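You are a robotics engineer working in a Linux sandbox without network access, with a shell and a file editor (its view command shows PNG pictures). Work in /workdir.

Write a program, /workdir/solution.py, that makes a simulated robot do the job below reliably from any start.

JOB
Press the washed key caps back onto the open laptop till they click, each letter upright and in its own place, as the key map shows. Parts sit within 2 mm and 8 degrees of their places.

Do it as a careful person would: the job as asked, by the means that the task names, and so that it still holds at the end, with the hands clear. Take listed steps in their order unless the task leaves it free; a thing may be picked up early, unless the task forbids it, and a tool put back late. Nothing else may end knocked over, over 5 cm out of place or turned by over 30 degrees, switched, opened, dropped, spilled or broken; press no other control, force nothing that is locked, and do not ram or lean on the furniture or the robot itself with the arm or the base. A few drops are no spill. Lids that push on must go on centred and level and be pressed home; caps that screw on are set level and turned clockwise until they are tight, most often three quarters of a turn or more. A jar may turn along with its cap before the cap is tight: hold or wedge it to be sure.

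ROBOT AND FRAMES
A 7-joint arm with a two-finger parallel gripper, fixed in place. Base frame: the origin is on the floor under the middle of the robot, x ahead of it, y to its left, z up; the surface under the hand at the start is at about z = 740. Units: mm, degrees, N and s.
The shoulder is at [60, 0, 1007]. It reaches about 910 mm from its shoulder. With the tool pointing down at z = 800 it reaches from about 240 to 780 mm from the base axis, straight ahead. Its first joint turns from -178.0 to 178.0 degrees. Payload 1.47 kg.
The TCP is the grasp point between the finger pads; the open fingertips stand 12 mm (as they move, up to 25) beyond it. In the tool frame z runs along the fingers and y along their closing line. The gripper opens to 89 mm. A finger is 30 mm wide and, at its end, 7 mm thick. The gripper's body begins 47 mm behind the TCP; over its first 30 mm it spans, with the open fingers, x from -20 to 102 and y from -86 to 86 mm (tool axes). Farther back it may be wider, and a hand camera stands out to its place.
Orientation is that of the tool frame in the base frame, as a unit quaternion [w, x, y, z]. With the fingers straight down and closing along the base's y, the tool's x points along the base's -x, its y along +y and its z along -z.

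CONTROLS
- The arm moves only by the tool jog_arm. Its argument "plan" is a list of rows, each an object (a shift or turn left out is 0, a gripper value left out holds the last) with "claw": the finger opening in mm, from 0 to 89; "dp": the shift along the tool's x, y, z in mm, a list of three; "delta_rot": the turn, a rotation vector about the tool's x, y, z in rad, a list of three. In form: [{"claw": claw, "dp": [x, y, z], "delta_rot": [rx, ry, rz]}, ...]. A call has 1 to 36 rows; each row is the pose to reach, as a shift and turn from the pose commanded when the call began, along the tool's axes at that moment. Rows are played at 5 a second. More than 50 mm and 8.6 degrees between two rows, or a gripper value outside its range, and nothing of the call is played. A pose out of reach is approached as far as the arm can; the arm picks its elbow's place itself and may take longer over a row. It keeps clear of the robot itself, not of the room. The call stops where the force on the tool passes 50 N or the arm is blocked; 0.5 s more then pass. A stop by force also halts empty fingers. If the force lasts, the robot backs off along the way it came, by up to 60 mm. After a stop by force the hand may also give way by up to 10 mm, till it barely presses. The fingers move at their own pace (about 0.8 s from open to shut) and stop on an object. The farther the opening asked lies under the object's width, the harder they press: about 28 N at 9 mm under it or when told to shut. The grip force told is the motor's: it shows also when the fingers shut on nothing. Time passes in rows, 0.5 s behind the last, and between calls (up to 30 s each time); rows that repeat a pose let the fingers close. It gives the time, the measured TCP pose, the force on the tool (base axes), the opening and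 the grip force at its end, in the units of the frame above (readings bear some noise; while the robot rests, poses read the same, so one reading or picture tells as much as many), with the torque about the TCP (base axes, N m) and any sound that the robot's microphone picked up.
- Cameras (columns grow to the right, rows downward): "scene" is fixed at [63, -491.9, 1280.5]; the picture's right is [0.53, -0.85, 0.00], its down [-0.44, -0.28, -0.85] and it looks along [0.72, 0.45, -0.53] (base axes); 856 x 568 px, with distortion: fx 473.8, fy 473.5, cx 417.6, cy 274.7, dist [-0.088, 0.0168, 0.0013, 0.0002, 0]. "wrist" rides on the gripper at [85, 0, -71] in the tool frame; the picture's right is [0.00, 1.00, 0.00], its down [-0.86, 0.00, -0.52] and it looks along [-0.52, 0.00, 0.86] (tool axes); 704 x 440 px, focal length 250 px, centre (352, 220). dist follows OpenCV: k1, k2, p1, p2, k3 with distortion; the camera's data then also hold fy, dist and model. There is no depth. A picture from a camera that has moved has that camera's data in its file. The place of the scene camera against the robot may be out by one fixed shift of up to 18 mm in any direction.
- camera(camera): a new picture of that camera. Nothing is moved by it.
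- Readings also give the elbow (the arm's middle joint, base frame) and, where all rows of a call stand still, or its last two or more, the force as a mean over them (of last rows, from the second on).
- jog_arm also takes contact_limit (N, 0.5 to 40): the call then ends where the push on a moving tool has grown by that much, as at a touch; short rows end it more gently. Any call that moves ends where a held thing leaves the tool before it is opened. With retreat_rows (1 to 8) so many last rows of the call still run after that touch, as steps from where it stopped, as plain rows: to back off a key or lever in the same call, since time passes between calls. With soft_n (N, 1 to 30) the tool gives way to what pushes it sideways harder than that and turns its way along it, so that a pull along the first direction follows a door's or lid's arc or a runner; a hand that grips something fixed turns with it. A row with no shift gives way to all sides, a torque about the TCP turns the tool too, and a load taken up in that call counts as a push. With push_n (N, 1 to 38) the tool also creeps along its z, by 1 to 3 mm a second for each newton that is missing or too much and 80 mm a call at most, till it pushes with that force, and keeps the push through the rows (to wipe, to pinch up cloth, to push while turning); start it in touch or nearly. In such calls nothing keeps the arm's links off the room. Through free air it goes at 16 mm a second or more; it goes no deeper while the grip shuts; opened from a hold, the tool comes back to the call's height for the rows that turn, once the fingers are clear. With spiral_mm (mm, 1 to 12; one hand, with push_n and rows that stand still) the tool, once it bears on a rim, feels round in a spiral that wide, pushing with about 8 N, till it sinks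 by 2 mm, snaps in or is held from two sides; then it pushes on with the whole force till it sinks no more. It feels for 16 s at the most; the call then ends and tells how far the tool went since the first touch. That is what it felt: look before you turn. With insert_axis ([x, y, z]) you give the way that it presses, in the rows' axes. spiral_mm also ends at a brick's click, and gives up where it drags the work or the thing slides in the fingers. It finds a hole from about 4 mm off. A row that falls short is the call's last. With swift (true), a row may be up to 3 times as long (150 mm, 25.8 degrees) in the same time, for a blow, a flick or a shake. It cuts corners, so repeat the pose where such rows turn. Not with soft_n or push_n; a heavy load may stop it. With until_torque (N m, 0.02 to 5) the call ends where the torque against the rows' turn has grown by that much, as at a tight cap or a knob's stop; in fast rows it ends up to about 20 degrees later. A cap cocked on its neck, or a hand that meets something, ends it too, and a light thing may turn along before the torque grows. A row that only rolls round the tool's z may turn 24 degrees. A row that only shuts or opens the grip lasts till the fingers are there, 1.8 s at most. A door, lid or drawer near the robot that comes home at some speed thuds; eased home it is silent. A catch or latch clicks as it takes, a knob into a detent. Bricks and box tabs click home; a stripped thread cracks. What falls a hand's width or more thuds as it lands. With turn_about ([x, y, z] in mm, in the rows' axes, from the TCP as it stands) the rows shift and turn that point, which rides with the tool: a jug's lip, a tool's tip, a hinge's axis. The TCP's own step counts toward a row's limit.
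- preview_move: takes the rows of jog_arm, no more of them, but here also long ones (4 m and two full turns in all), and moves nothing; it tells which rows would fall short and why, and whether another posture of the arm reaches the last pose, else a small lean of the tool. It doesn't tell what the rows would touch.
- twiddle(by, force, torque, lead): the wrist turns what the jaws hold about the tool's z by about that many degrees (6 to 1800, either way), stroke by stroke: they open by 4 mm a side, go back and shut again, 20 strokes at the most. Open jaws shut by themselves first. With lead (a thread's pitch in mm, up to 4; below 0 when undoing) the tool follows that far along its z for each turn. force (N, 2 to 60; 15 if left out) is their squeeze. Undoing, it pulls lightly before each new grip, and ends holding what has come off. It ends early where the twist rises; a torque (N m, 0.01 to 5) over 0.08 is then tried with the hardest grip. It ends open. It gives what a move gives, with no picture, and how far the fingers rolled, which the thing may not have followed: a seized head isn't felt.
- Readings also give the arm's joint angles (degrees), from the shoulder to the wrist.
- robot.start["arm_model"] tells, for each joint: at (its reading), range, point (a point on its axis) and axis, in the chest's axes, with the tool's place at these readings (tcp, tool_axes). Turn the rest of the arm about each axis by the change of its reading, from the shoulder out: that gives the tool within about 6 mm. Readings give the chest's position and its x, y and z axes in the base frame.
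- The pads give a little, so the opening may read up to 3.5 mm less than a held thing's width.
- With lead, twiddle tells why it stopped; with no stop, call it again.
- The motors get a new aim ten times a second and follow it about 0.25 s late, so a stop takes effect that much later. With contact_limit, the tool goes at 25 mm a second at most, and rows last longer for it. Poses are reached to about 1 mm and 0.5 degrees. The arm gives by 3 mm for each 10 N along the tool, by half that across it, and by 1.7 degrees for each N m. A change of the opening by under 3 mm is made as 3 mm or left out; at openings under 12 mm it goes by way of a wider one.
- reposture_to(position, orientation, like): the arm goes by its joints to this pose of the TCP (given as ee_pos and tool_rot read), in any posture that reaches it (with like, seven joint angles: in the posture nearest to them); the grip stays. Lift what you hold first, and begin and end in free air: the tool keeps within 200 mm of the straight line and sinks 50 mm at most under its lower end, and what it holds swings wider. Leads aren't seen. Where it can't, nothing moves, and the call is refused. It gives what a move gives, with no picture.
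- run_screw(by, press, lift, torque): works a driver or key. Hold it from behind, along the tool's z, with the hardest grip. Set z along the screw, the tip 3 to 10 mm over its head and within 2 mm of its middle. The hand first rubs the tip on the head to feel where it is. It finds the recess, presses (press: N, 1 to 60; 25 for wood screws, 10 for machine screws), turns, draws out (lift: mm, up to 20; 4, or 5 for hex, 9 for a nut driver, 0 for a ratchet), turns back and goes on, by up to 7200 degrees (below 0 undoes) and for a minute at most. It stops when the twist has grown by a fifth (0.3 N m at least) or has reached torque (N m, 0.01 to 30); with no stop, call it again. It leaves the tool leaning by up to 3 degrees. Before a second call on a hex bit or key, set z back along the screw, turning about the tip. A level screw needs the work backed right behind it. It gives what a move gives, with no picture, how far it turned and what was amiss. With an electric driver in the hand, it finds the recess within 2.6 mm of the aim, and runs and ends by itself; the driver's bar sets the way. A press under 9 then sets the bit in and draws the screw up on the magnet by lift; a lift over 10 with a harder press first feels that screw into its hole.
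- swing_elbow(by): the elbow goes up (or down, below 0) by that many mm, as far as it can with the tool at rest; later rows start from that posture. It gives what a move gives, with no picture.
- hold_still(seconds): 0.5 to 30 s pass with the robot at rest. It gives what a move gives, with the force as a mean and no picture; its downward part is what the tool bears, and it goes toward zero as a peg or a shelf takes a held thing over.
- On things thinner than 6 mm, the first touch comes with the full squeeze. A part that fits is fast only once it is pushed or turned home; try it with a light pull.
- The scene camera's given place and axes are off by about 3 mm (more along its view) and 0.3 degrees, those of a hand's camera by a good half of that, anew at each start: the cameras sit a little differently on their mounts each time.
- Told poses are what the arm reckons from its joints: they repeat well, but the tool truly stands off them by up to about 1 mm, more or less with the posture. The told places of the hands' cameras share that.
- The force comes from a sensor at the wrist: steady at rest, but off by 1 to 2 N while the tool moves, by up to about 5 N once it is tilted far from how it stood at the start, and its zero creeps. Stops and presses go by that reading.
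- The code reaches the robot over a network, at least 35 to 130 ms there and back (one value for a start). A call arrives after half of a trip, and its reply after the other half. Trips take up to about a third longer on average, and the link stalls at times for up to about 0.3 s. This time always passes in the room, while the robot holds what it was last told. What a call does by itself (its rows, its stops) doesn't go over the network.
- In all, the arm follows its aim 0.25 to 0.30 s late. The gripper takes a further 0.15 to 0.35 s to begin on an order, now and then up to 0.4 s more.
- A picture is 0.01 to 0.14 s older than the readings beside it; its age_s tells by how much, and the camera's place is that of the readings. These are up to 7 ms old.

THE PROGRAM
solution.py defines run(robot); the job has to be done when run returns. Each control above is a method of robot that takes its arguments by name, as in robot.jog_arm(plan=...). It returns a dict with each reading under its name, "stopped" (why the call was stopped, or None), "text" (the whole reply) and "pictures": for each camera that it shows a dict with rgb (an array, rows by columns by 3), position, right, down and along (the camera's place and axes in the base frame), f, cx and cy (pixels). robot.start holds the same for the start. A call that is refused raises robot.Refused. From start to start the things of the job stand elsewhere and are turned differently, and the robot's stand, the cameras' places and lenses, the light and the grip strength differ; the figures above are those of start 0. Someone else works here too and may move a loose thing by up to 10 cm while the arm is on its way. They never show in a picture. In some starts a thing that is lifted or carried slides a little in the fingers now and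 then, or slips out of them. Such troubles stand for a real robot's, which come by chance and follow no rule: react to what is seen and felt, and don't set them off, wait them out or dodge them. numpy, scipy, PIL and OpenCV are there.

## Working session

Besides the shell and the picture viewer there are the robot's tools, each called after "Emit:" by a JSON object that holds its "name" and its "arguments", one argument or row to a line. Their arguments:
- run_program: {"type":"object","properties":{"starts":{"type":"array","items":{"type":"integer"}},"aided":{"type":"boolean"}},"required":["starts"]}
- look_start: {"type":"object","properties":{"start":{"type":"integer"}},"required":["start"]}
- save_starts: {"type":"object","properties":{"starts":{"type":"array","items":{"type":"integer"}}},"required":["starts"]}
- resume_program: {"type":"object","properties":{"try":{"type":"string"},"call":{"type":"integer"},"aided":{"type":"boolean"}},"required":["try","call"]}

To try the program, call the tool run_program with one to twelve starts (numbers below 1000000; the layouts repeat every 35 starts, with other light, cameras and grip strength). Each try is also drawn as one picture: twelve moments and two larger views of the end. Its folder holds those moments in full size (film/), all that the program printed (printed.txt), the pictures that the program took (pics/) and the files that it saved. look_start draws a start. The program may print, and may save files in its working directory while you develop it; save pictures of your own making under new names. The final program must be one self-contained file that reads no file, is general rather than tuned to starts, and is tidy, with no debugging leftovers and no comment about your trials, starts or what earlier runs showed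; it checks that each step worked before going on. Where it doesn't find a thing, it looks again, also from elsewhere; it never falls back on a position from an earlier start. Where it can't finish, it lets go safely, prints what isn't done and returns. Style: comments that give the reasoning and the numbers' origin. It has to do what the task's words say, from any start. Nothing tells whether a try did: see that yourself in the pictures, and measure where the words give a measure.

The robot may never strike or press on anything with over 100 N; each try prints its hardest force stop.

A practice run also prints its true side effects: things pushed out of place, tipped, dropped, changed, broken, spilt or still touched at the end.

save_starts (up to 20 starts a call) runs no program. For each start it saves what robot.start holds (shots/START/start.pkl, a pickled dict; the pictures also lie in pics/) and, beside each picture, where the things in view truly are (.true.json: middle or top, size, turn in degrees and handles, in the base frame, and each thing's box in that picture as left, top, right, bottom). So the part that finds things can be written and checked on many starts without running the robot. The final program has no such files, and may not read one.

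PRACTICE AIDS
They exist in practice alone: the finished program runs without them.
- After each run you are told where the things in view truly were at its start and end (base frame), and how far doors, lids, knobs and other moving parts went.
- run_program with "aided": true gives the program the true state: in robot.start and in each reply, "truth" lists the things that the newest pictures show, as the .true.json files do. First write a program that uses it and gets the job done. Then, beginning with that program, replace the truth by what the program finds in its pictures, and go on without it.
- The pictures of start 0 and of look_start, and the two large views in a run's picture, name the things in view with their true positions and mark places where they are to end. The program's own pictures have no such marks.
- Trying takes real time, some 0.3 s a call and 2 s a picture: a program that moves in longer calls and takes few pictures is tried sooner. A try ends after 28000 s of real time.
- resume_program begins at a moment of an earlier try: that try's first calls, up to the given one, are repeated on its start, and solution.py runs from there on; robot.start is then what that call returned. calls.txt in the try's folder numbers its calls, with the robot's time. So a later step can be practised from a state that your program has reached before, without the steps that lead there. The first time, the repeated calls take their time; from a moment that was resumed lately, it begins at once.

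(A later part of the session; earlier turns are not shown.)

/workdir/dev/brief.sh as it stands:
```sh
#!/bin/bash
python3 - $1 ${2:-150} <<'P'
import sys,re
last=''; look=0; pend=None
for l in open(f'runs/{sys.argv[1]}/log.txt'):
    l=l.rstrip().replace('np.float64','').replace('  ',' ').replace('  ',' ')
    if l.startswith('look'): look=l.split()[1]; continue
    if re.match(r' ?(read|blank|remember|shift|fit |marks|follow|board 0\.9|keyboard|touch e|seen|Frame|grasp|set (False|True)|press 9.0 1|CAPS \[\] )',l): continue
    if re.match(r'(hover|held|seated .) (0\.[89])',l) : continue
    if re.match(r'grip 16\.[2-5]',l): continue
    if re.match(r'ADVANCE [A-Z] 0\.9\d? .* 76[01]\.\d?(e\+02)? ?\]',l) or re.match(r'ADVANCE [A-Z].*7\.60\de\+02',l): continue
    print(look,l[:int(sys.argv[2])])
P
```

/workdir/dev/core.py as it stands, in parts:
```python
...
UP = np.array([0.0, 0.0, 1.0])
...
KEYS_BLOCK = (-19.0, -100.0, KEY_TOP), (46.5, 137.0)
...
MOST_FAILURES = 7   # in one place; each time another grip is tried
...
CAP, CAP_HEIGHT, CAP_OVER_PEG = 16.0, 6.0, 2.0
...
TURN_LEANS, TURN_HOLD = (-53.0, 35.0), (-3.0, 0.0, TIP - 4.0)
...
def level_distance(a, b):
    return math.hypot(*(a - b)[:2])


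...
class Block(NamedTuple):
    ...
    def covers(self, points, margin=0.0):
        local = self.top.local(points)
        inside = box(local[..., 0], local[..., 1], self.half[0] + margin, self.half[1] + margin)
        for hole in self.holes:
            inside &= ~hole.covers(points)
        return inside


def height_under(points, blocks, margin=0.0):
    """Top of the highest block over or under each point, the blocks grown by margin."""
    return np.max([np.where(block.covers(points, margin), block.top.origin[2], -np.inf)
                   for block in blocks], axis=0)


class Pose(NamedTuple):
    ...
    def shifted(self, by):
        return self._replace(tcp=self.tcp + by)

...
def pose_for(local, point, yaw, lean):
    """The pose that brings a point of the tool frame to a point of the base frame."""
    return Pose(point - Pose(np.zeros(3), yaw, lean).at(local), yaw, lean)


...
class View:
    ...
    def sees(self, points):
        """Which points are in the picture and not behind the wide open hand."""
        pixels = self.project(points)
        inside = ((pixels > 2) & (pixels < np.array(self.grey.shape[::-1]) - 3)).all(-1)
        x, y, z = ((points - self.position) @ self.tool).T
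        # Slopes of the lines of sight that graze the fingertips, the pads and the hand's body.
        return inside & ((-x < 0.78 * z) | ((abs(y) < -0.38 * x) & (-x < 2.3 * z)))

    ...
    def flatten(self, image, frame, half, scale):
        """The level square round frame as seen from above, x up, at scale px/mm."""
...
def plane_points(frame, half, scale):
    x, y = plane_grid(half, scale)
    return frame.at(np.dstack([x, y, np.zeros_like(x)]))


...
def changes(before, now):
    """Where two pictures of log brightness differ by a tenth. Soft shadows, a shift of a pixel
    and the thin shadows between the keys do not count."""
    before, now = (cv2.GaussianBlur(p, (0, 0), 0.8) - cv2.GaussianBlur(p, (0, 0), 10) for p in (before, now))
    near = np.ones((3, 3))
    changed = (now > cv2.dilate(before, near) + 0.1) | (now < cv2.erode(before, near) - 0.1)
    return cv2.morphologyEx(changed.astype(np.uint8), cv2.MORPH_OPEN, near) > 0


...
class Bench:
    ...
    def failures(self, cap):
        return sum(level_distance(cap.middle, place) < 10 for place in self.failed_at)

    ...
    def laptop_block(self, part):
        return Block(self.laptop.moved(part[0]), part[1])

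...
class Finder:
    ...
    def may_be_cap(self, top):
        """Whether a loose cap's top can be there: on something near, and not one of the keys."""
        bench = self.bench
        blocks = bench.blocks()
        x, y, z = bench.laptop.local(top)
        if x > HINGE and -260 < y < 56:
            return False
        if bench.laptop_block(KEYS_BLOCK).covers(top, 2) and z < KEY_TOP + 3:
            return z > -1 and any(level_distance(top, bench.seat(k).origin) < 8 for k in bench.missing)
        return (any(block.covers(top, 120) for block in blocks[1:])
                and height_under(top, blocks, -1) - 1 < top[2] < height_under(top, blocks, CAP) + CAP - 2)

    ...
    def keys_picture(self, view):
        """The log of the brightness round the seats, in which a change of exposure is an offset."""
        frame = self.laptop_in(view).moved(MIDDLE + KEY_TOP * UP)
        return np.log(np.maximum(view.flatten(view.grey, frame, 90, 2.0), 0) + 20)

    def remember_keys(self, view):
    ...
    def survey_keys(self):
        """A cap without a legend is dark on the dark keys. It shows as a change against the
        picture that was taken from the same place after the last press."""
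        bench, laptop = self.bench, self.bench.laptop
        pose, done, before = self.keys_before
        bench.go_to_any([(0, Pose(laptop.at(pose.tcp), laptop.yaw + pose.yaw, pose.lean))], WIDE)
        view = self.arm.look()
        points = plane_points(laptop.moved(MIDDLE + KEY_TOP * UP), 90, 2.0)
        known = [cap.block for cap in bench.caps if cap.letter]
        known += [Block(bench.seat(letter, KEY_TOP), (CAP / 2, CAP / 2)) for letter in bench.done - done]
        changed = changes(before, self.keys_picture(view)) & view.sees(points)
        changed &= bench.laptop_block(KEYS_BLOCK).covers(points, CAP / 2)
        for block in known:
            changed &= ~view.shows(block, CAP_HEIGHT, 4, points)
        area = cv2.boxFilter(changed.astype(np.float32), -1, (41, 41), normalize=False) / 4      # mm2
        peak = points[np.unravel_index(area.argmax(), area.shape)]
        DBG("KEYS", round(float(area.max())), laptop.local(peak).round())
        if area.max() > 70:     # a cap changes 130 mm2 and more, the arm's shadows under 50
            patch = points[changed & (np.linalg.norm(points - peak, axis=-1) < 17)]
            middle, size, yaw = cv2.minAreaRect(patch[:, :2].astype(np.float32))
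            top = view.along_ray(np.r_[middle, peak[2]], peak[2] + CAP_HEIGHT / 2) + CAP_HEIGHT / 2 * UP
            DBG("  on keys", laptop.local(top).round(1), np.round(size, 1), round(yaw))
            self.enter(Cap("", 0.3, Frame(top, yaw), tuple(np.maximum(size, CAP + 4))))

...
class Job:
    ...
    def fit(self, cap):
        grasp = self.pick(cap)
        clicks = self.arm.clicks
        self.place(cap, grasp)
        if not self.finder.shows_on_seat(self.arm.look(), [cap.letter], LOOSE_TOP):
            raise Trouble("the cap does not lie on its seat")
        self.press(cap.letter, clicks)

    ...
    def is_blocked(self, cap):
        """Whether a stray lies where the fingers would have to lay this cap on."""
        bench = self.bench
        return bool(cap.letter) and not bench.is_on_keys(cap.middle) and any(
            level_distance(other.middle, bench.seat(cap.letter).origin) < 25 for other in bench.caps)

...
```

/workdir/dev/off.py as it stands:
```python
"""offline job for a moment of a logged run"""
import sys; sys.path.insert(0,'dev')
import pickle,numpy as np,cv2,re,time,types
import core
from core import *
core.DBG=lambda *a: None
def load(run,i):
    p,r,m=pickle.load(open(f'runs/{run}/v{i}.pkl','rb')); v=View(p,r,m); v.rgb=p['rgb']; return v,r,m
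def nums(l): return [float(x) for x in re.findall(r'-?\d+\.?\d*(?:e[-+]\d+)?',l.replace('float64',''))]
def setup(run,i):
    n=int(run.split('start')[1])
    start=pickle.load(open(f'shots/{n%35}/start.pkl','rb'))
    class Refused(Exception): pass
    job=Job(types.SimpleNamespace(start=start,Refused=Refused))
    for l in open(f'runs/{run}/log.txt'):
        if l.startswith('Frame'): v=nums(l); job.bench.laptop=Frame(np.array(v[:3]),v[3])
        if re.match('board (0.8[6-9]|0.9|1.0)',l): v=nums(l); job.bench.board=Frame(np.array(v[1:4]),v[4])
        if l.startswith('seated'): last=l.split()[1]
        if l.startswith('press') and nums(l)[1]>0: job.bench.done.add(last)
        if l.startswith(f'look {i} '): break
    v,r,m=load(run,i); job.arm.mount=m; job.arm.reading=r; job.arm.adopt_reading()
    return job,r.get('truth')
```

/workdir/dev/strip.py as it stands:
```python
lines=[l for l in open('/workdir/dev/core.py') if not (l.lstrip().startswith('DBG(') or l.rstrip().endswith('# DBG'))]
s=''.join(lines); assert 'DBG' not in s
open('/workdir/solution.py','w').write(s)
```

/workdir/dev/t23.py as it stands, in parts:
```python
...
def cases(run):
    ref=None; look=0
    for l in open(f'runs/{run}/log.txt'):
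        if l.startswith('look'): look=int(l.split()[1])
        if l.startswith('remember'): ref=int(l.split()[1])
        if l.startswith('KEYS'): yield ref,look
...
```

```bash
cd /workdir; for f in runs/*/printed.txt; do d=$(dirname $f); if grep -q "held thing left" $f && ! grep -q injected $f; then echo "$d: $(grep -c 'held thing left' $f) $(grep 'held thing left' $f | sed 's/: the held.*//; s/stopped in//' | tr '\n' ';') $(tail -1 $f | cut -c1-30)"; fi; done; ls runs | cut -d_ -f1 | sort | uniq -c | awk '{printf "%s:%s ",$2,$1}'; echo; grep -B3 -A1 "left the tool" runs/025_start57/calls.txt runs/025_start53/calls.txt | cut -c1-260
```

```text
runs/010_start1: 2 B: the arm stopped short ( row 2; done: QWERTASDFGZXCV 14 ['B: the arm stopped short ( row 2;  done: QWERTASDFGZXCV 14 ['B: 
runs/010_start2: 7 A: the arm stopped short ( row 2;S: the arm stopped short ( row 3;V: the arm stopped short ( row 12;R: the arm stopped short ( row 3;T: the arm stopped short ( row 3;B: the arm stopped short ( row 2; done: QWERTDGXCB 10 ['W: the cap is not in the fingers', 'E: the cap is not in the fingers', 'R: the cap is not in the fingers', 'T: the cap is not in the fingers', 'A: the arm stopped short ( row 2;  done: QWERTDGXCB 10 ['W: the 
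runs/010_start24: 2 R: the arm stopped short ( row 8; done: QWTASFZXCB 10 ['E: the cap is not in the fingers', 'R: the arm stopped short ( row 8;  done: QWTASFZXCB 10 ['E: the 
runs/012_start6: 1 C: the arm stopped short ( row 6; done: QWERTASDFGZXVB 14
runs/013_start11: 1 C: the arm stopped short ( row 6; done: QWERTASDFGZXVB 14
runs/013_start13: 1 D: the arm stopped short ( row 9; done: QWERTASFGZXCVB 14
runs/013_start16: 1 T: the arm stopped short ( row 10; done: QWERTADFGZXCVB 14
runs/013_start19: 2 A: the arm stopped short ( row 8;B: the arm stopped short ( row 1; done: QWERTSDFGZXCV 13
runs/019_start13: 1 Cap Q:  row 10; All caps have clicked into the
runs/019_start28: 1 Cap C:  row 10; All caps have clicked into the
runs/022_start48: 1 Cap C:  row 8; All caps have clicked into the
runs/025_start53: 1 Cap S:  row 4; All caps have clicked into the
runs/025_start57: 1 Cap G:  row 3; All caps have clicked into the
002:1 004:1 005:1 006:1 007:1 008:1 009:1 010:4 011:8 012:4 013:12 014:4 015:1 016:1 017:1 018:2 019:12 020:6 021:6 022:12 024:4 025:10 026:6 
```

```bash
cd /workdir; for s in 60 62 63 65; do echo == $s; dev/brief.sh 026_start$s 130 | grep -E "INJECT|LANDED|GRAB|TROUBLE|ADVANCE|met|grip" | tail -14; done
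```

```text
== 60
131 GRAB -64 askew -1 lean 0.0 hold [ 3. -0. 26.4] opening 28 edge [-19.2 -77.5 2.7]
131 grip 12.0 0.1 [-0.2 0.2 0.3] [-1.5, 0.2, 0.2]
131 TROUBLE the fingers did not get the cap
141 GRAB -77 askew 0 lean 0.0 hold [-3. 0. 20.5] opening 28 edge [-115.2 239.2 -8.1]
162 ADVANCE T 0.98 [ 612.6 -156.1 763.9] 0 [16. 16.]
162 TROUBLE the fingers have no room beside the cap
172 ADVANCE T 0.98 [ 612.5 -156. 765. ] -2 [16. 16.]
172 GRAB -69 askew 0 lean 0.0 hold [ 0. 0. 26.6] opening 28 edge [-19.4 -80.5 2.7]
172 grip 12.3 0.1 [ 0.2 -0.6 0.1] [-1.4, 0.7, 1.1]
172 TROUBLE the fingers did not get the cap
182 ADVANCE T 0.98 [ 612.4 -155.9 764.9] -2 [16. 16.]
182 GRAB -66 askew 0 lean 0.0 hold [ 0. 0. 26.7] opening 28 edge [-19.4 -80.4 2.7]
182 grip 11.7 0.0 [0.6 0. 0.2] [-1.5, 0.8, 0.2]
182 TROUBLE the fingers did not get the cap
== 62
152 ADVANCE G 0.97 [612.7 -86.6 765.2] 1 [16. 16.]
152 GRAB -68 askew -1 lean 0.0 hold [ 0. 0. 26.3] opening 28 edge [-19.2 -61.1 2.7]
152 grip 11.5 0.0 [0.5 0.3 0.3] [-0.6, -0.4, 0.8]
152 TROUBLE the fingers did not get the cap
166 ADVANCE G 0.97 [613.2 -87.1 764. ] 359 [16. 16.]
166 TROUBLE the fingers have no room beside the cap
181 ADVANCE G 0.97 [613.5 -87.2 764.4] 4 [16. 16.]
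181 TROUBLE the fingers have no room beside the cap
196 ADVANCE G 0.98 [613.2 -86.9 763.9] -2 [16. 16.]
196 TROUBLE the fingers have no room beside the cap
211 ADVANCE G 0.97 [613.1 -87. 765.1] 0 [16. 16.]
211 GRAB -55 askew -1 lean 0.0 hold [-9. 0. 26.4] opening 20 edge [-18.8 -70.5 2.7]
211 grip 12.0 0.1 [-0.8 -0.5 0.5] [-0.3, -0.2, 0.2]
211 TROUBLE the fingers did not get the cap
== 63
226 GRAB -95 askew 2 lean 0.0 hold [-3. 0. 24.5] opening 28 edge [-18.5 -26.8 0.7]
226 grip 12.2 0.2 [ 0.6 -0. 2. ] [-0.1, 0.6, 3.3]
226 TROUBLE the fingers did not get the cap
236 ADVANCE A 0.96 [ 663.1 -148.6 765.2] 0 [16. 16.]
236 GRAB -85 askew 0 lean 0.0 hold [-3. 0. 24.4] opening 20 edge [-18.9 -26.4 0.7]
236 TROUBLE stopped in row 1: the held thing left the tool
246 ADVANCE A 0.96 [ 663.2 -149. 762.9] -1 [16. 16.]
246 GRAB -62 askew 1 lean 0.0 hold [-3. 0. 26.7] opening 28 edge [-18.8 -26.8 0.7]
246 grip 11.5 0.0 [0.2 0.2 0.5] [-1.1, 0.8, 3.1]
246 TROUBLE the fingers did not get the cap
256 ADVANCE A 0.95 [ 663.3 -148.7 764.5] -1 [16. 16.]
256 GRAB -67 askew 0 lean 0.0 hold [-3. -0. 25.2] opening 20 edge [-18.8 -26.6 0.7]
256 grip 12.2 0.4 [0.3 0.3 0.9] [-0.7, 0.2, 3.2]
256 TROUBLE the fingers did not get the cap
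== 65
104 TROUBLE injected drop
114 ADVANCE B 0.95 [790.1 52.9 745.4] 2 [16. 16.]
114 GRAB -87 askew 0 lean -15.0 hold [-8.8 -0. 24.5] opening 28 edge [ 52.6 127.8 -19.9]
124 ADVANCE B 0.98 [622.2 -64.3 759.9] 30 [16. 16.]
125 grip 16.7 21.1 [ 0.2 -0.2 0.1] [-0.6, 0.1, -0.1]
130 ADVANCE C 0.98 [ 713.4 -136.5 763.8] 0 [16. 16.]
130 GRAB -46 askew 0 lean -15.0 hold [-15.1 -0. 25. ] opening 20 edge [-18.4 -61.2 0.7]
130 TROUBLE stopped in row 3: the held thing left the tool
140 ADVANCE C 0.97 [ 713.7 -136.7 762.1] 359 [16. 16.]
140 TROUBLE the fingers have no room beside the cap
155 ADVANCE C 0.97 [ 713.6 -136.7 762.8] 359 [16. 16.]
155 TROUBLE the fingers have no room beside the cap
170 ADVANCE C 0.97 [ 713.8 -136.6 762.1] 1 [16. 16.]
170 TROUBLE the fingers have no room beside the cap
```

```bash
cd /workdir; for s in 59 60 62 63 64 65; do echo == $s; grep -E "INJECT|LANDED" runs/026_start$s/log.txt | sed 's/  */ /g' | cut -c1-90; done; dev/brief.sh 026_start62 170 | grep -B6 "passed its limit"
```

```text
== 59
INJECT A route [-20. 96. 10.] -15
 LANDED [ 91. 82. -18.] board [ 57. -75. -15.] tilt 180 yaw 92.0
INJECT S route [48. 92. 10.] -8
 LANDED [-111. 8. -4.] board [-122. -195. -1.] tilt 180 yaw 106.0
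 LANDED [ 77. 188. -12.] board [18. 25. -9.] tilt 0 yaw -102.0
INJECT X route [ 49. 120. 11.] -15
 LANDED [-111. 8. -4.] board [-122. -195. -1.] tilt 180 yaw 106.0
 LANDED [ 83. 183. -12.] board [26. 21. -9.] tilt 0 yaw -93.0
 LANDED [111. 156. -12.] board [59. 2. -9.] tilt 0 yaw 166.0
INJECT F route [ 16. 105. 11.] 0
 LANDED [-111. 8. -4.] board [-122. -194. -1.] tilt 180 yaw 106.0
 LANDED [ 83. 183. -12.] board [26. 22. -9.] tilt 0 yaw -93.0
 LANDED [ 30. 160. -12.] board [-20. -13. -9.] tilt 180 yaw 104.0
 LANDED [111. 156. -12.] board [59. 2. -9.] tilt 0 yaw 166.0
== 60
INJECT C route [-113. 185. 11.] 0
INJECT V late [-23. -5. 10.] 0
 LANDED [-37. 73. -18.] board [ 2. -128. -15.] tilt 0 yaw -149.0
INJECT T wrong [-19. -81. 15.] 0
 LANDED [-19. -81. -0.] board [ 23. -282. 3.] tilt 0 yaw -88.0
== 62
INJECT E wrong [ -0. -57. 15.] 0
 LANDED [ 0. -57. -0.] board [ 78. -230. 3.] tilt 0 yaw -89.0
INJECT D route [-36. -8. 10.] 0
 LANDED [-120. 93. -18.] board [-39. -78. -15.] tilt 0 yaw -87.0
INJECT F route [-76. 116. 10.] 0
INJECT G wrong [-19. -61. 15.] 0
 LANDED [-19. -61. -0.] board [ 60. -234. 3.] tilt 0 yaw -92.0
== 63
INJECT A wrong [-19. -23. 15.] 0
 LANDED [-19. -24. -0.] board [ 143. -155. 3.] tilt 0 yaw -90.0
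INJECT C route [-164. 129. 11.] 0
 LANDED [-19. -24. -0.] board [ 143. -155. 3.] tilt 0 yaw -91.0
 LANDED [-132. 209. -12.] board [-63. 1. -9.] tilt 0 yaw -32.0
INJECT G route [-83. 124. 10.] 0
 LANDED [-19. -24. -0.] board [ 144. -155. 3.] tilt 0 yaw -91.0
 LANDED [-44. 184. -7.] board [27. 19. -4.] tilt 90 yaw -150.0
== 64
INJECT Q wrong [ -0. -19. 15.] 0
 LANDED [ 0. -19. -0.] board [ -38. -210. 3.] tilt 0 yaw -88.0
INJECT R late [ 6. -5. 11.] 0
 LANDED [ 0. -19. -1.] board [ -38. -210. 2.] tilt 0 yaw -88.0
 LANDED [23. 51. -4.] board [ 0. -147. -1.] tilt 0 yaw -32.0
INJECT T route [ 15. -76. 10.] 0
 LANDED [ 0. -19. -1.] board [ -38. -210. 2.] tilt 0 yaw -88.0
 LANDED [ -1. 66. -13.] board [ -20. -127. -10.] tilt 90 yaw 92.0
INJECT G route [-23. 157. 11.] 0
 LANDED [ 0. -19. -1.] board [ -37. -210. 2.] tilt 0 yaw -88.0
 LANDED [-111. 14. -4.] board [-138. -153. -1.] tilt 0 yaw 116.0
== 65
INJECT X route [ 9. 80. 10.] -12
 LANDED [ 0. 0. -1.] board [ -3. -204. 3.] tilt 0 yaw -91.0
 LANDED [ 0. -19. -1.] board [ -5. -223. 3.] tilt 0 yaw -92.0
 LANDED [-19. -5. -1.] board [ -22. -207. 3.] tilt 0 yaw -93.0
 LANDED [-19. -24. -1.] board [ -24. -226. 3.] tilt 0 yaw -91.0
 LANDED [-38. -15. -1.] board [ -42. -214. 3.] tilt 0 yaw -90.0
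 LANDED [ 43. 154. -12.] board [ 60. -57. -8.] tilt 0 yaw -172.0
INJECT C wrong [-19. -62. 15.] 0
 LANDED [ 0. 0. -1.] board [ -2. -204. 3.] tilt 0 yaw -91.0
 LANDED [ 0. -19. -1.] board [ -5. -223. 3.] tilt 0 yaw -92.0
 LANDED [ 0. -38. -1.] board [ -7. -242. 3.] tilt 0 yaw -90.0
 LANDED [-19. -5. -1.] board [ -22. -207. 3.] tilt 0 yaw -93.0
 LANDED [-19. -24. -1.] board [ -24. -225. 3.] tilt 0 yaw -91.0
 LANDED [-19. -43. -1.] board [ -27. -244. 3.] tilt 0 yaw -89.0
 LANDED [-38. -15. -1.] board [ -42. -214. 3.] tilt 0 yaw -90.0
 LANDED [-38. -34. -1.] board [ -44. -233. 3.] tilt 0 yaw -90.0
 LANDED [-19. -62. 0.] board [ -29. -263. 4.] tilt 0 yaw -91.0
INJECT B route [-11. 5. 10.] -12
 LANDED [ 0. 0. -1.] board [ -3. -204. 3.] tilt 0 yaw -91.0
 LANDED [ 0. -19. -1.] board [ -5. -223. 3.] tilt 0 yaw -92.0
 LANDED [ 0. -38. -1.] board [ -8. -242. 3.] tilt 0 yaw -90.0
 LANDED [-19. -5. -1.] board [ -22. -207. 3.] tilt 0 yaw -93.0
 LANDED [-19. -24. -1.] board [ -25. -226. 3.] tilt 0 yaw -91.0
 LANDED [-19. -43. -1.] board [ -27. -245. 3.] tilt 0 yaw -89.0
 LANDED [-38. -15. -1.] board [ -42. -214. 3.] tilt 0 yaw -90.0
 LANDED [-38. -34. -1.] board [ -45. -233. 3.] tilt 0 yaw -90.0
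 LANDED [-19. -62. -1.] board [ -30. -263. 3.] tilt 0 yaw -90.0
 LANDED [ 58. 127. -18.] board [ 71. -86. -14.] tilt 0 yaw -89.0
36  LANDED [ 0. -57. -0.] board [ 78. -230. 3.] tilt 0 yaw -89.0
36 TROUBLE injected drop
44 CAPS [('E', 0.97, [632.0, -82.0, 765.0])] 9 9
46 ADVANCE E 0.98 [631.7 -82.2 764.7] 0 [16. 16.]
46 GRAB -96 askew 0 lean 0.0 hold [ 6. 0. 24.8] opening 28 edge [ -6.2 -56.7 0.7]
46 grip 12.4 1.5 [0.7 0.4 1.2] [0.7, 2.3, 2.4]
46 TROUBLE stopped in row 3: the force on the tool passed its limit at 50 N (the readings are from after the stop)
```

```bash
cd /workdir; grep -E "^Frame" runs/026_start59/log.txt; grep -m1 -E "^board" runs/026_start59/log.txt; dev/brief.sh 026_start59 125 | grep -E "INJECT|GRAB|TROUBLE|ADVANCE|met|TURN" | sed 's/opening/op/; s/askew/as/; s/the fingers //' | head -75
```

```text
Frame(origin=array([ 682.33603392, -225.10478859,  761.49958054]), yaw=np.float64(-0.08903116166531712))
board 0.98 [735.8 -56.9 758.4] -13.8 [ True  True  True  True]
15 INJECT A route [-20. 96. 10.] -15
15 TROUBLE injected drop
24 ADVANCE 0.3 [ 670. -184.6 769.5] 90 [20. 32.]
24 GRAB -99 as 0 lean 0.0 hold [ 0. 0. 22.2] op 44 edge [-12.4 40.5 2.7]
24 TROUBLE did not get the cap
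33 ADVANCE 0.3 [ 690.2 -184.9 769.5] 90 [20. 32.]
33 GRAB -99 as 0 lean 0.0 hold [ 0. 0. 22.2] op 44 edge [ 7.8 40.2 2.7]
33 TROUBLE did not get the cap
42 ADVANCE 0.3 [ 622.8 -185. 769.5] 90 [20. 26.]
42 GRAB -99 as 0 lean 0.0 hold [ 0. 0. 22.2] op 38 edge [-59.6 40. 2.7]
42 TROUBLE did not get the cap
55 ADVANCE 0.46 [ 773.4 -142. 746.9] 90 [17.7 17.7]
55 GRAB -28 as 15 lean -45.0 hold [-13.5 0. 23. ] op 26 edge [ 91. 83.3 -19.7]
64 ADVANCE 0.3 [ 641. -184.5 769.5] 90 [20. 32.]
64 GRAB -99 as 0 lean 0.0 hold [ 0. 0. 22.2] op 44 edge [-41.4 40.5 2.7]
64 TROUBLE did not get the cap
75 ADVANCE 0.49 [ 572.1 -216.5 760.8] 16 [16.4 16.8]
75 TROUBLE no free peg is in reach to turn the cap over on
86 TROUBLE no cap is there after all
119 ADVANCE 0.3 [ 622.8 -185.5 769.5] 90 [20. 26.]
119 GRAB -95 as 0 lean 0.0 hold [-0. -2. 22.2] op 42 edge [-57.5 39.5 2.7]
119 TROUBLE did not get the cap
161 INJECT S route [48. 92. 10.] -8
161 TROUBLE injected drop
194 ADVANCE 0.3 [ 622.8 -185.5 769.5] 90 [20. 26.]
194 GRAB -94 as 0 lean 0.0 hold [ 6. -0. 22.2] op 38 edge [-59.5 33.5 2.7]
194 TROUBLE did not get the cap
205 TROUBLE no cap is there after all
214 ADVANCE 0.3 [ 690.7 -184.6 769.5] 90 [20. 32.]
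214 GRAB -99 as 0 lean 0.0 hold [ 0. 0. 22.2] op 44 edge [ 8.3 40.5 2.7]
214 TROUBLE did not get the cap
249 ADVANCE S 0.98 [760.9 -36.7 752. ] 347 [16. 16.]
249 GRAB 18 as -30 lean -45.0 hold [-10.6 -0. 28.6] op 26 edge [ 73.9 192.6 -12.8]
249 TROUBLE did not get the cap
283 INJECT X route [ 49. 120. 11.] -15
283 TROUBLE injected drop
318 ADVANCE X 0.98 [794.1 -68.6 752.8] 256 [16. 16.]
318 TROUBLE no posture reaches the place
351 ADVANCE 0.3 [ 682.3 -184.6 769.5] 90 [20. 32.]
351 GRAB -97 as 0 lean 0.0 hold [-3. 0. 22.2] op 32 edge [ 2.9 40.5 2.7]
351 TROUBLE did not get the cap
376 TROUBLE no cap is there after all
409 ADVANCE 0.3 [ 637.6 -183.8 769.5] 90 [20. 33.]
409 GRAB -96 as 0 lean 0.0 hold [ 0. 2. 22.2] op 49 edge [-46.8 41.2 2.7]
409 TROUBLE did not get the cap
459 INJECT F route [ 16. 105. 11.] 0
459 TROUBLE injected drop
468 ADVANCE 0.3 [ 621.4 -339.4 769.5] 90 [20. 23.5]
468 GRAB -99 as 0 lean 0.0 hold [ 0. 0. 22.2] op 36 edge [ -60.8 -114.3 2.7]
468 TROUBLE did not get the cap
501 ADVANCE 0.3 [ 621.4 -339.3 769.5] 90 [20. 23.5]
501 GRAB -96 as 0 lean 0.0 hold [ 3. -0. 22.2] op 36 edge [ -60.8 -117.3 2.7]
501 TROUBLE did not get the cap
536 ADVANCE 0.49 [713.6 -64.7 752.4] 13 [16. 16.9]
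536 GRAB -10 as -27 lean -38.0 hold [-9.6 0. 27.3] op 34 edge [ 29.6 154.7 -13.2]
536 TROUBLE did not get the cap
587 ADVANCE 0.49 [ 571.8 -216.3 760.8] 16 [16.4 16.9]
587 TURN [649. -75. 758.] -284 [3.0, 8.0]
587 GRAB -99 as 0 lean 0.0 hold [ 0. 0. 22.2] op 28 edge [-110.5 8.6 -6. ]
626 ADVANCE 0.49 [713.7 -61.1 752.4] 18 [16.4 17.7]
626 GRAB -35 as -30 lean 0.0 hold [-0. 10. 22.2] op 48 edge [ 33.1 173.9 -14.4]
661 ADVANCE 0.49 [ 573.5 -212. 760.8] 6 [16.4 17. ]
661 TURN [649. -75. 758.] -284 [3.0, 8.0]
661 GRAB -95 as 0 lean 0.0 hold [-0. -2. 22.2] op 32 edge [-106.9 13.2 -6. ]
675 ADVANCE S 0.98 [766.9 -41.4 752.9] -5 [16. 16.]
675 GRAB -48 as -8 lean -45.0 hold [-10.9 -0. 24.6] op 30 edge [ 83.5 181. -14.4]
691 ADVANCE X 0.98 [793.2 -68.1 754.3] 256 [16. 16.]
691 GRAB -36 as -15 lean -30.0 hold [-11.3 -0. 24.1] op 32 edge [108. 158.6 -12.4]
```

```bash
cd /workdir; grep -E "^(look|remember|KEYS|follow|  on keys|shift)" runs/026_start59/log.txt | grep -B2 -E "remember|KEYS|follow" | grep -v "^--" | head -24 | tr '\n' ';'; echo; grep -h KEYS runs/026_start*/log.txt | awk '{printf "%s ", $2}'; cat dev/t23.py | head -30
```

```text
shift 15 [0.1  0.34 0.  ];shift 15 [0.1  0.34 0.  ];remember 5;shift 15 [-0.08  0.25  0.  ];shift 15 [-0.08  0.25  0.  ];remember 14;look 15 99;look 16 118;follow [-0.09  0.1   0.  ] -0.05;look 24 159;shift 15 [-0.16  0.07  0.  ];KEYS 96 [-12.  47.   2.];  on keys [-12.4  40.5   8. ] [ 2. 32.] 90;look 25 188;follow [0.14 0.06 0.  ] 0.01;look 33 230;shift 15 [0.27 0.16 0.  ];KEYS 120 [ 8. 47.  2.];  on keys [ 7.8 40.2  8. ] [ 2.5 32. ] 90;look 34 262;follow [-0.14  0.16  0.  ] 0.01;look 42 304;shift 15 [0.02 0.28 0.  ];KEYS 130 [-63.  47.   2.];
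96 120 130 50 92 4 10 126 22 136 13 144 30 11 94 126 12 100 7 102 79 10 40 11 13 209 212 216 220 214 107 104 107 106 107 80 109 106 20 8 153 155 156 16 151 13 167 157 80 108 182 170 156 174 from off import *
import glob
# all survey_keys calls of some runs: difference pictures
def cases(run):
    ref=None; look=0
    for l in open(f'runs/{run}/log.txt'):
        if l.startswith('look'): look=int(l.split()[1])
        if l.startswith('remember'): ref=int(l.split()[1])
        if l.startswith('KEYS'): yield ref,look
def pics(run,a,b):
    job,_=setup(run,a); f=job.finder
    va,ra,_=load(run,a); before=f.keys_picture(va)
    job,truth=setup(run,b); f=job.finder
    vb,rb,_=load(run,b); now=f.keys_picture(vb)
    return job,va,vb,before,now,ra,rb
if __name__=='__main__':
    rows=[]
    for arg in sys.argv[1:]:
        run,a,b=arg.split(':'); a,b=int(a),int(b)
        job,va,vb,before,now,ra,rb=pics(run,a,b)
        print(arg,(vb.tcp-va.tcp).round(1),ra['joint angles'],rb['joint angles'])
        n=lambda x:np.clip((x-3.2)/2.4*255,0,255).astype(np.uint8)
        ch=changes(before,now)
        d=np.clip(128+(now-before)*300,0,255).astype(np.uint8)
        rows.append(np.hstack([n(before),n(now),d,ch.astype(np.uint8)*255])[50:-50])
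    cv2.imwrite('out/show.png',np.vstack(rows))
```

```bash
cd /workdir; python3 dev/t23.py 026_start59:14:24 026_start59:14:42 | cut -c1-200; grep -B1 -A1 -E "KEYS (79|80|10[0-9])" runs/026_start6*/log.txt | grep "on keys" | cut -c14-80
```

```text
026_start59:14:24 [-1.3 -0.8 -0.4] [-36.5, 48.8, 17.5, 63.5, -14.0, 69.7, -109.6] [-37.7, 48.8, 19.3, 64.0, -15.3, 69.6, -108.9]
026_start59:14:42 [-1.9 -0.6 -0.1] [-36.5, 48.8, 17.5, 63.5, -14.0, 69.7, -109.6] [-37.6, 48.5, 19.0, 64.4, -15.3, 69.4, -109.0]
t63/log.txt-  on keys [-17.8 -27.9   8. ] [13. 19.] 0
t63/log.txt-  on keys [-17.8 -24.2   8. ] [13.  11.5] 0
t63/log.txt-  on keys [-17.8 -24.4   8. ] [13. 12.] 0
t63/log.txt-  on keys [-17.8 -24.4   8. ] [13. 12.] 0
t63/log.txt-  on keys [-17.8 -24.2   8. ] [13.  11.5] 0
t63/log.txt-  on keys [ -60.7 -114.6    8. ] [23.5  6.5] 0
t63/log.txt-  on keys [-17.8 -24.4   8. ] [13. 12.] 0
t63/log.txt-  on keys [-17.8 -24.2   8. ] [13.  11.5] 0
t64/log.txt-  on keys [ -60.8 -113.3    8. ] [ 6.  23.5] 90
t64/log.txt-  on keys [ -60.8 -113.1    8. ] [ 7.5 23.5] 90
```

View /workdir/out/show.png

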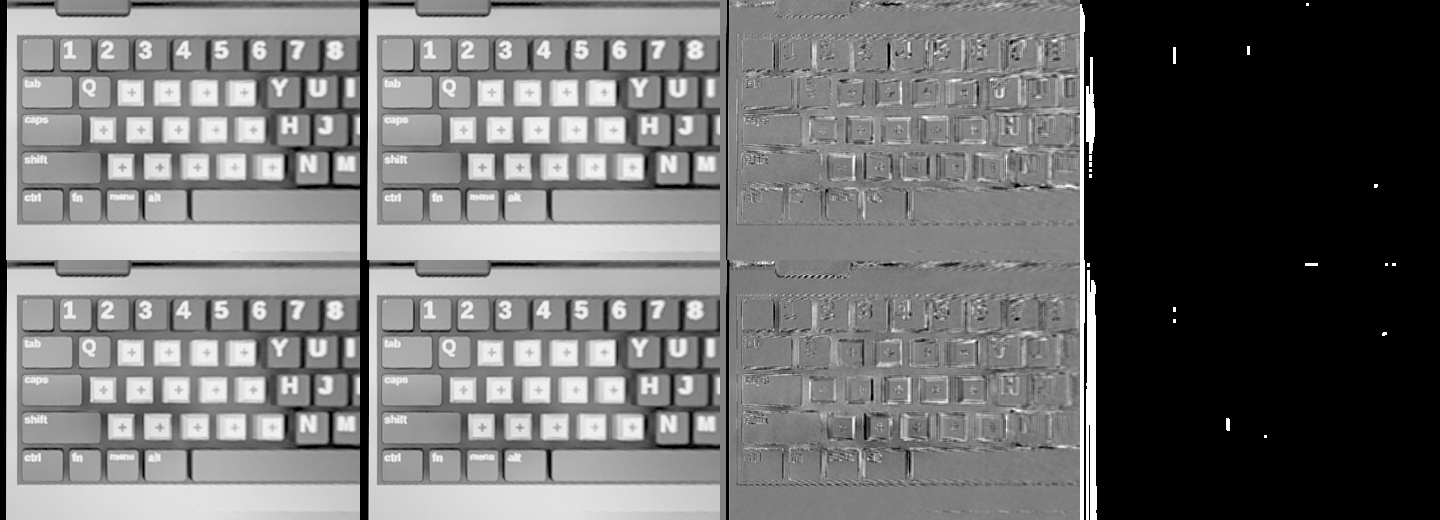

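```bash
cd /workdir; python3 - <<'E'
s=open('dev/core.py').read()
def rep(a,b):
    global s
    assert s.count(a)==1,(s.count(a),a)
    s=s.replace(a,b)
rep('''    and the thin shadows between the keys do not count."""
    before, now = (cv2.GaussianBlur(p, (0, 0), 0.8) - cv2.GaussianBlur(p, (0, 0), 10) for p in (before, now))
''','''    and the thin shadows between the keys do not count, nor what either leaves at zero."""
    shared = (before > 0) & (now > 0)
    before, now = (cv2.GaussianBlur(p, (0, 0), 0.8) - cv2.GaussianBlur(p, (0, 0), 10)
                   for p in (before * shared, now * shared))
''')
rep('''        return np.log(np.maximum(view.flatten(view.grey, frame, 90, 2.0), 0) + 20)
''','''        flat = view.flatten(view.grey, frame, 90, 2.0)
        return np.log(np.maximum(flat, 0) + 20) * view.sees(plane_points(frame, 90, 2.0))
''')
rep('''        changed = changes(before, self.keys_picture(view)) & view.sees(points)
        changed &= bench.laptop_block(KEYS_BLOCK).covers(points, CAP / 2)
''','''        changed = changes(before, self.keys_picture(view)) & bench.laptop_block(KEYS_BLOCK).covers(points, CAP / 2)
''')
open('dev/core.py','w').write(s)
E
python3 - <<'E'
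import sys; sys.path.insert(0,'dev')
from t23 import *
for run in ('026_start59','026_start63','026_start64'):
    L=[l for l in open(f'runs/{run}/log.txt') if l.startswith('KEYS')]
    print(run,[(a,b,l.split()[1]) for (a,b),l in zip(cases(run),L) if '-11' in l])
E
```

```text
026_start59 [(458, 468, '102')]
026_start63 []
026_start64 []
```

```bash
cd /workdir; grep -E "^(look|remember|KEYS)" runs/026_start64/log.txt | awk '/^look/{l=$2} /^rem/{r=$2} /^KEYS/{print r":"l,$2,$3,$4,$5}' | tr '\n' ';'; python3 dev/t23.py 026_start59:14:42 026_start59:458:468 | cut -c1-200
```

```text
5:109 20 [-50. -38. 2.];5:122 8 [-28. -74. 2.];5:133 153 [ 3. -16.;5:155 155 [ 4. -16.;5:167 156 [ 1. -16.;5:180 16 [ 24. -29.;5:191 151 [ 3. -15.;5:204 13 [ -38. -101.;5:239 167 [ 1. -16.;5:274 157 [ 4. -16.;320:330 80 [ -63. -108.;320:339 108 [ -63. -109.;026_start59:14:42 [-1.9 -0.6 -0.1] [-36.5, 48.8, 17.5, 63.5, -14.0, 69.7, -109.6] [-37.6, 48.5, 19.0, 64.4, -15.3, 69.4, -109.0]
026_start59:458:468 [ 1.3 -1.5  0.3] [17.7, 42.1, -37.6, 91.0, 6.4, 49.5, 74.9] [26.7, 48.5, -50.7, 90.5, 20.6, 51.1, 66.3]
```

View /workdir/out/show.png

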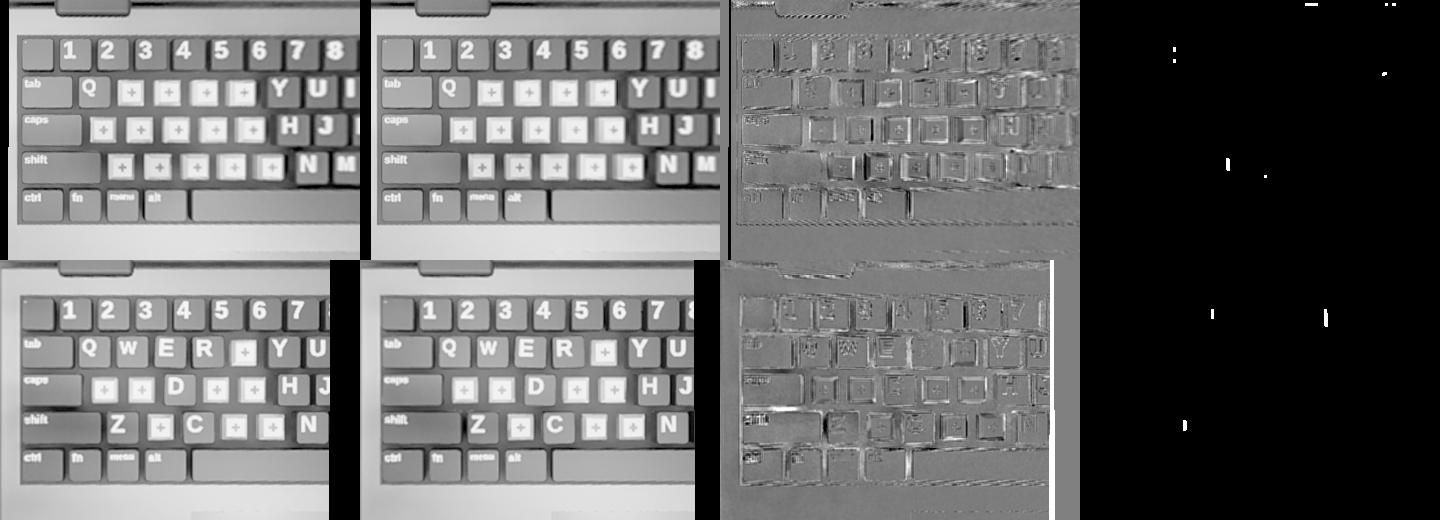

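```bash
cd /workdir; python3 dev/strip.py; awk 'length>118{print FNR": "$0}' solution.py; python3 - <<'E'
import ast,re
s=open('solution.py').read(); t=ast.parse(s)
names=[n.id for n in ast.walk(t) if isinstance(n,ast.Name) and isinstance(n.ctx,ast.Load)]+[n.attr for n in ast.walk(t) if isinstance(n,ast.Attribute)]
defs=[n.name for n in ast.walk(t) if isinstance(n,(ast.FunctionDef,ast.ClassDef))]+[n.id for n in ast.walk(t) if isinstance(n,ast.Name) and isinstance(n.ctx,ast.Store)]
print('unused',{d for d in defs if d not in names})
for f in ast.walk(t):
    if isinstance(f,ast.FunctionDef):
        st={n.id for n in ast.walk(f) if isinstance(n,ast.Name) and isinstance(n.ctx,ast.Store)}|{a.arg for a in f.args.args}
        ld={n.id for n in ast.walk(f) if isinstance(n,ast.Name) and isinstance(n.ctx,ast.Load)}
        if st-ld-{'_'}: print(f.name,st-ld-{'_'})
E
```

```text
1236:         if score < max(0.65, max(fit[0] for fit in fits.values()) - 0.05) or level_distance(seen.origin, top.origin) > 4:
1322:                 pose = pose.shifted(max(0.0, (height_under(fingers, blocks, margin) - fingers[:, 2]).max() + 0.7) * UP)
1366:                     swing = [pose_for(TURN_HOLD, peg + 2 * UP, pose.yaw, lean) for lean in np.linspace(*TURN_LEANS, 9)]
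1439:         return [cap for cap in self.bench.caps if self.bench.failures(cap) < MOST_FAILURES and not self.is_blocked(cap)]
unused {'_', '__init__', 'run'}
```

```bash
cd /workdir; python3 - <<'E'
s=open('dev/core.py').read()
def rep(a,b):
    global s
    assert s.count(a)==1,(s.count(a),a)
    s=s.replace(a,b)
rep('''        if score < max(0.65, max(fit[0] for fit in fits.values()) - 0.05) or level_distance(seen.origin, top.origin) > 4:
''','''        best = max(fit[0] for fit in fits.values())
        if score < max(0.65, best - 0.05) or level_distance(seen.origin, top.origin) > 4:
''')
rep('''                pose = pose.shifted(max(0.0, (height_under(fingers, blocks, margin) - fingers[:, 2]).max() + 0.7) * UP)
''','''                too_deep = (height_under(fingers, blocks, margin) - fingers[:, 2]).max()
                pose = pose.shifted(max(0.0, too_deep + 0.7) * UP)
''')
rep('''                    swing = [pose_for(TURN_HOLD, peg + 2 * UP, pose.yaw, lean) for lean in np.linspace(*TURN_LEANS, 9)]
''','''                    swing = [pose_for(TURN_HOLD, peg + 2 * UP, pose.yaw, lean)
                             for lean in np.linspace(*TURN_LEANS, 9)]
''')
rep('''        return [cap for cap in self.bench.caps if self.bench.failures(cap) < MOST_FAILURES and not self.is_blocked(cap)]
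''','''        bench = self.bench
        return [cap for cap in bench.caps if bench.failures(cap) < MOST_FAILURES and not self.is_blocked(cap)]
''')
open('dev/core.py','w').write(s)
E
python3 dev/strip.py; python3 -c "import solution"; cp solution.py dev/final_v5.py; cp dev/core.py dev/core_v5.py
```

```text
(no output)
```

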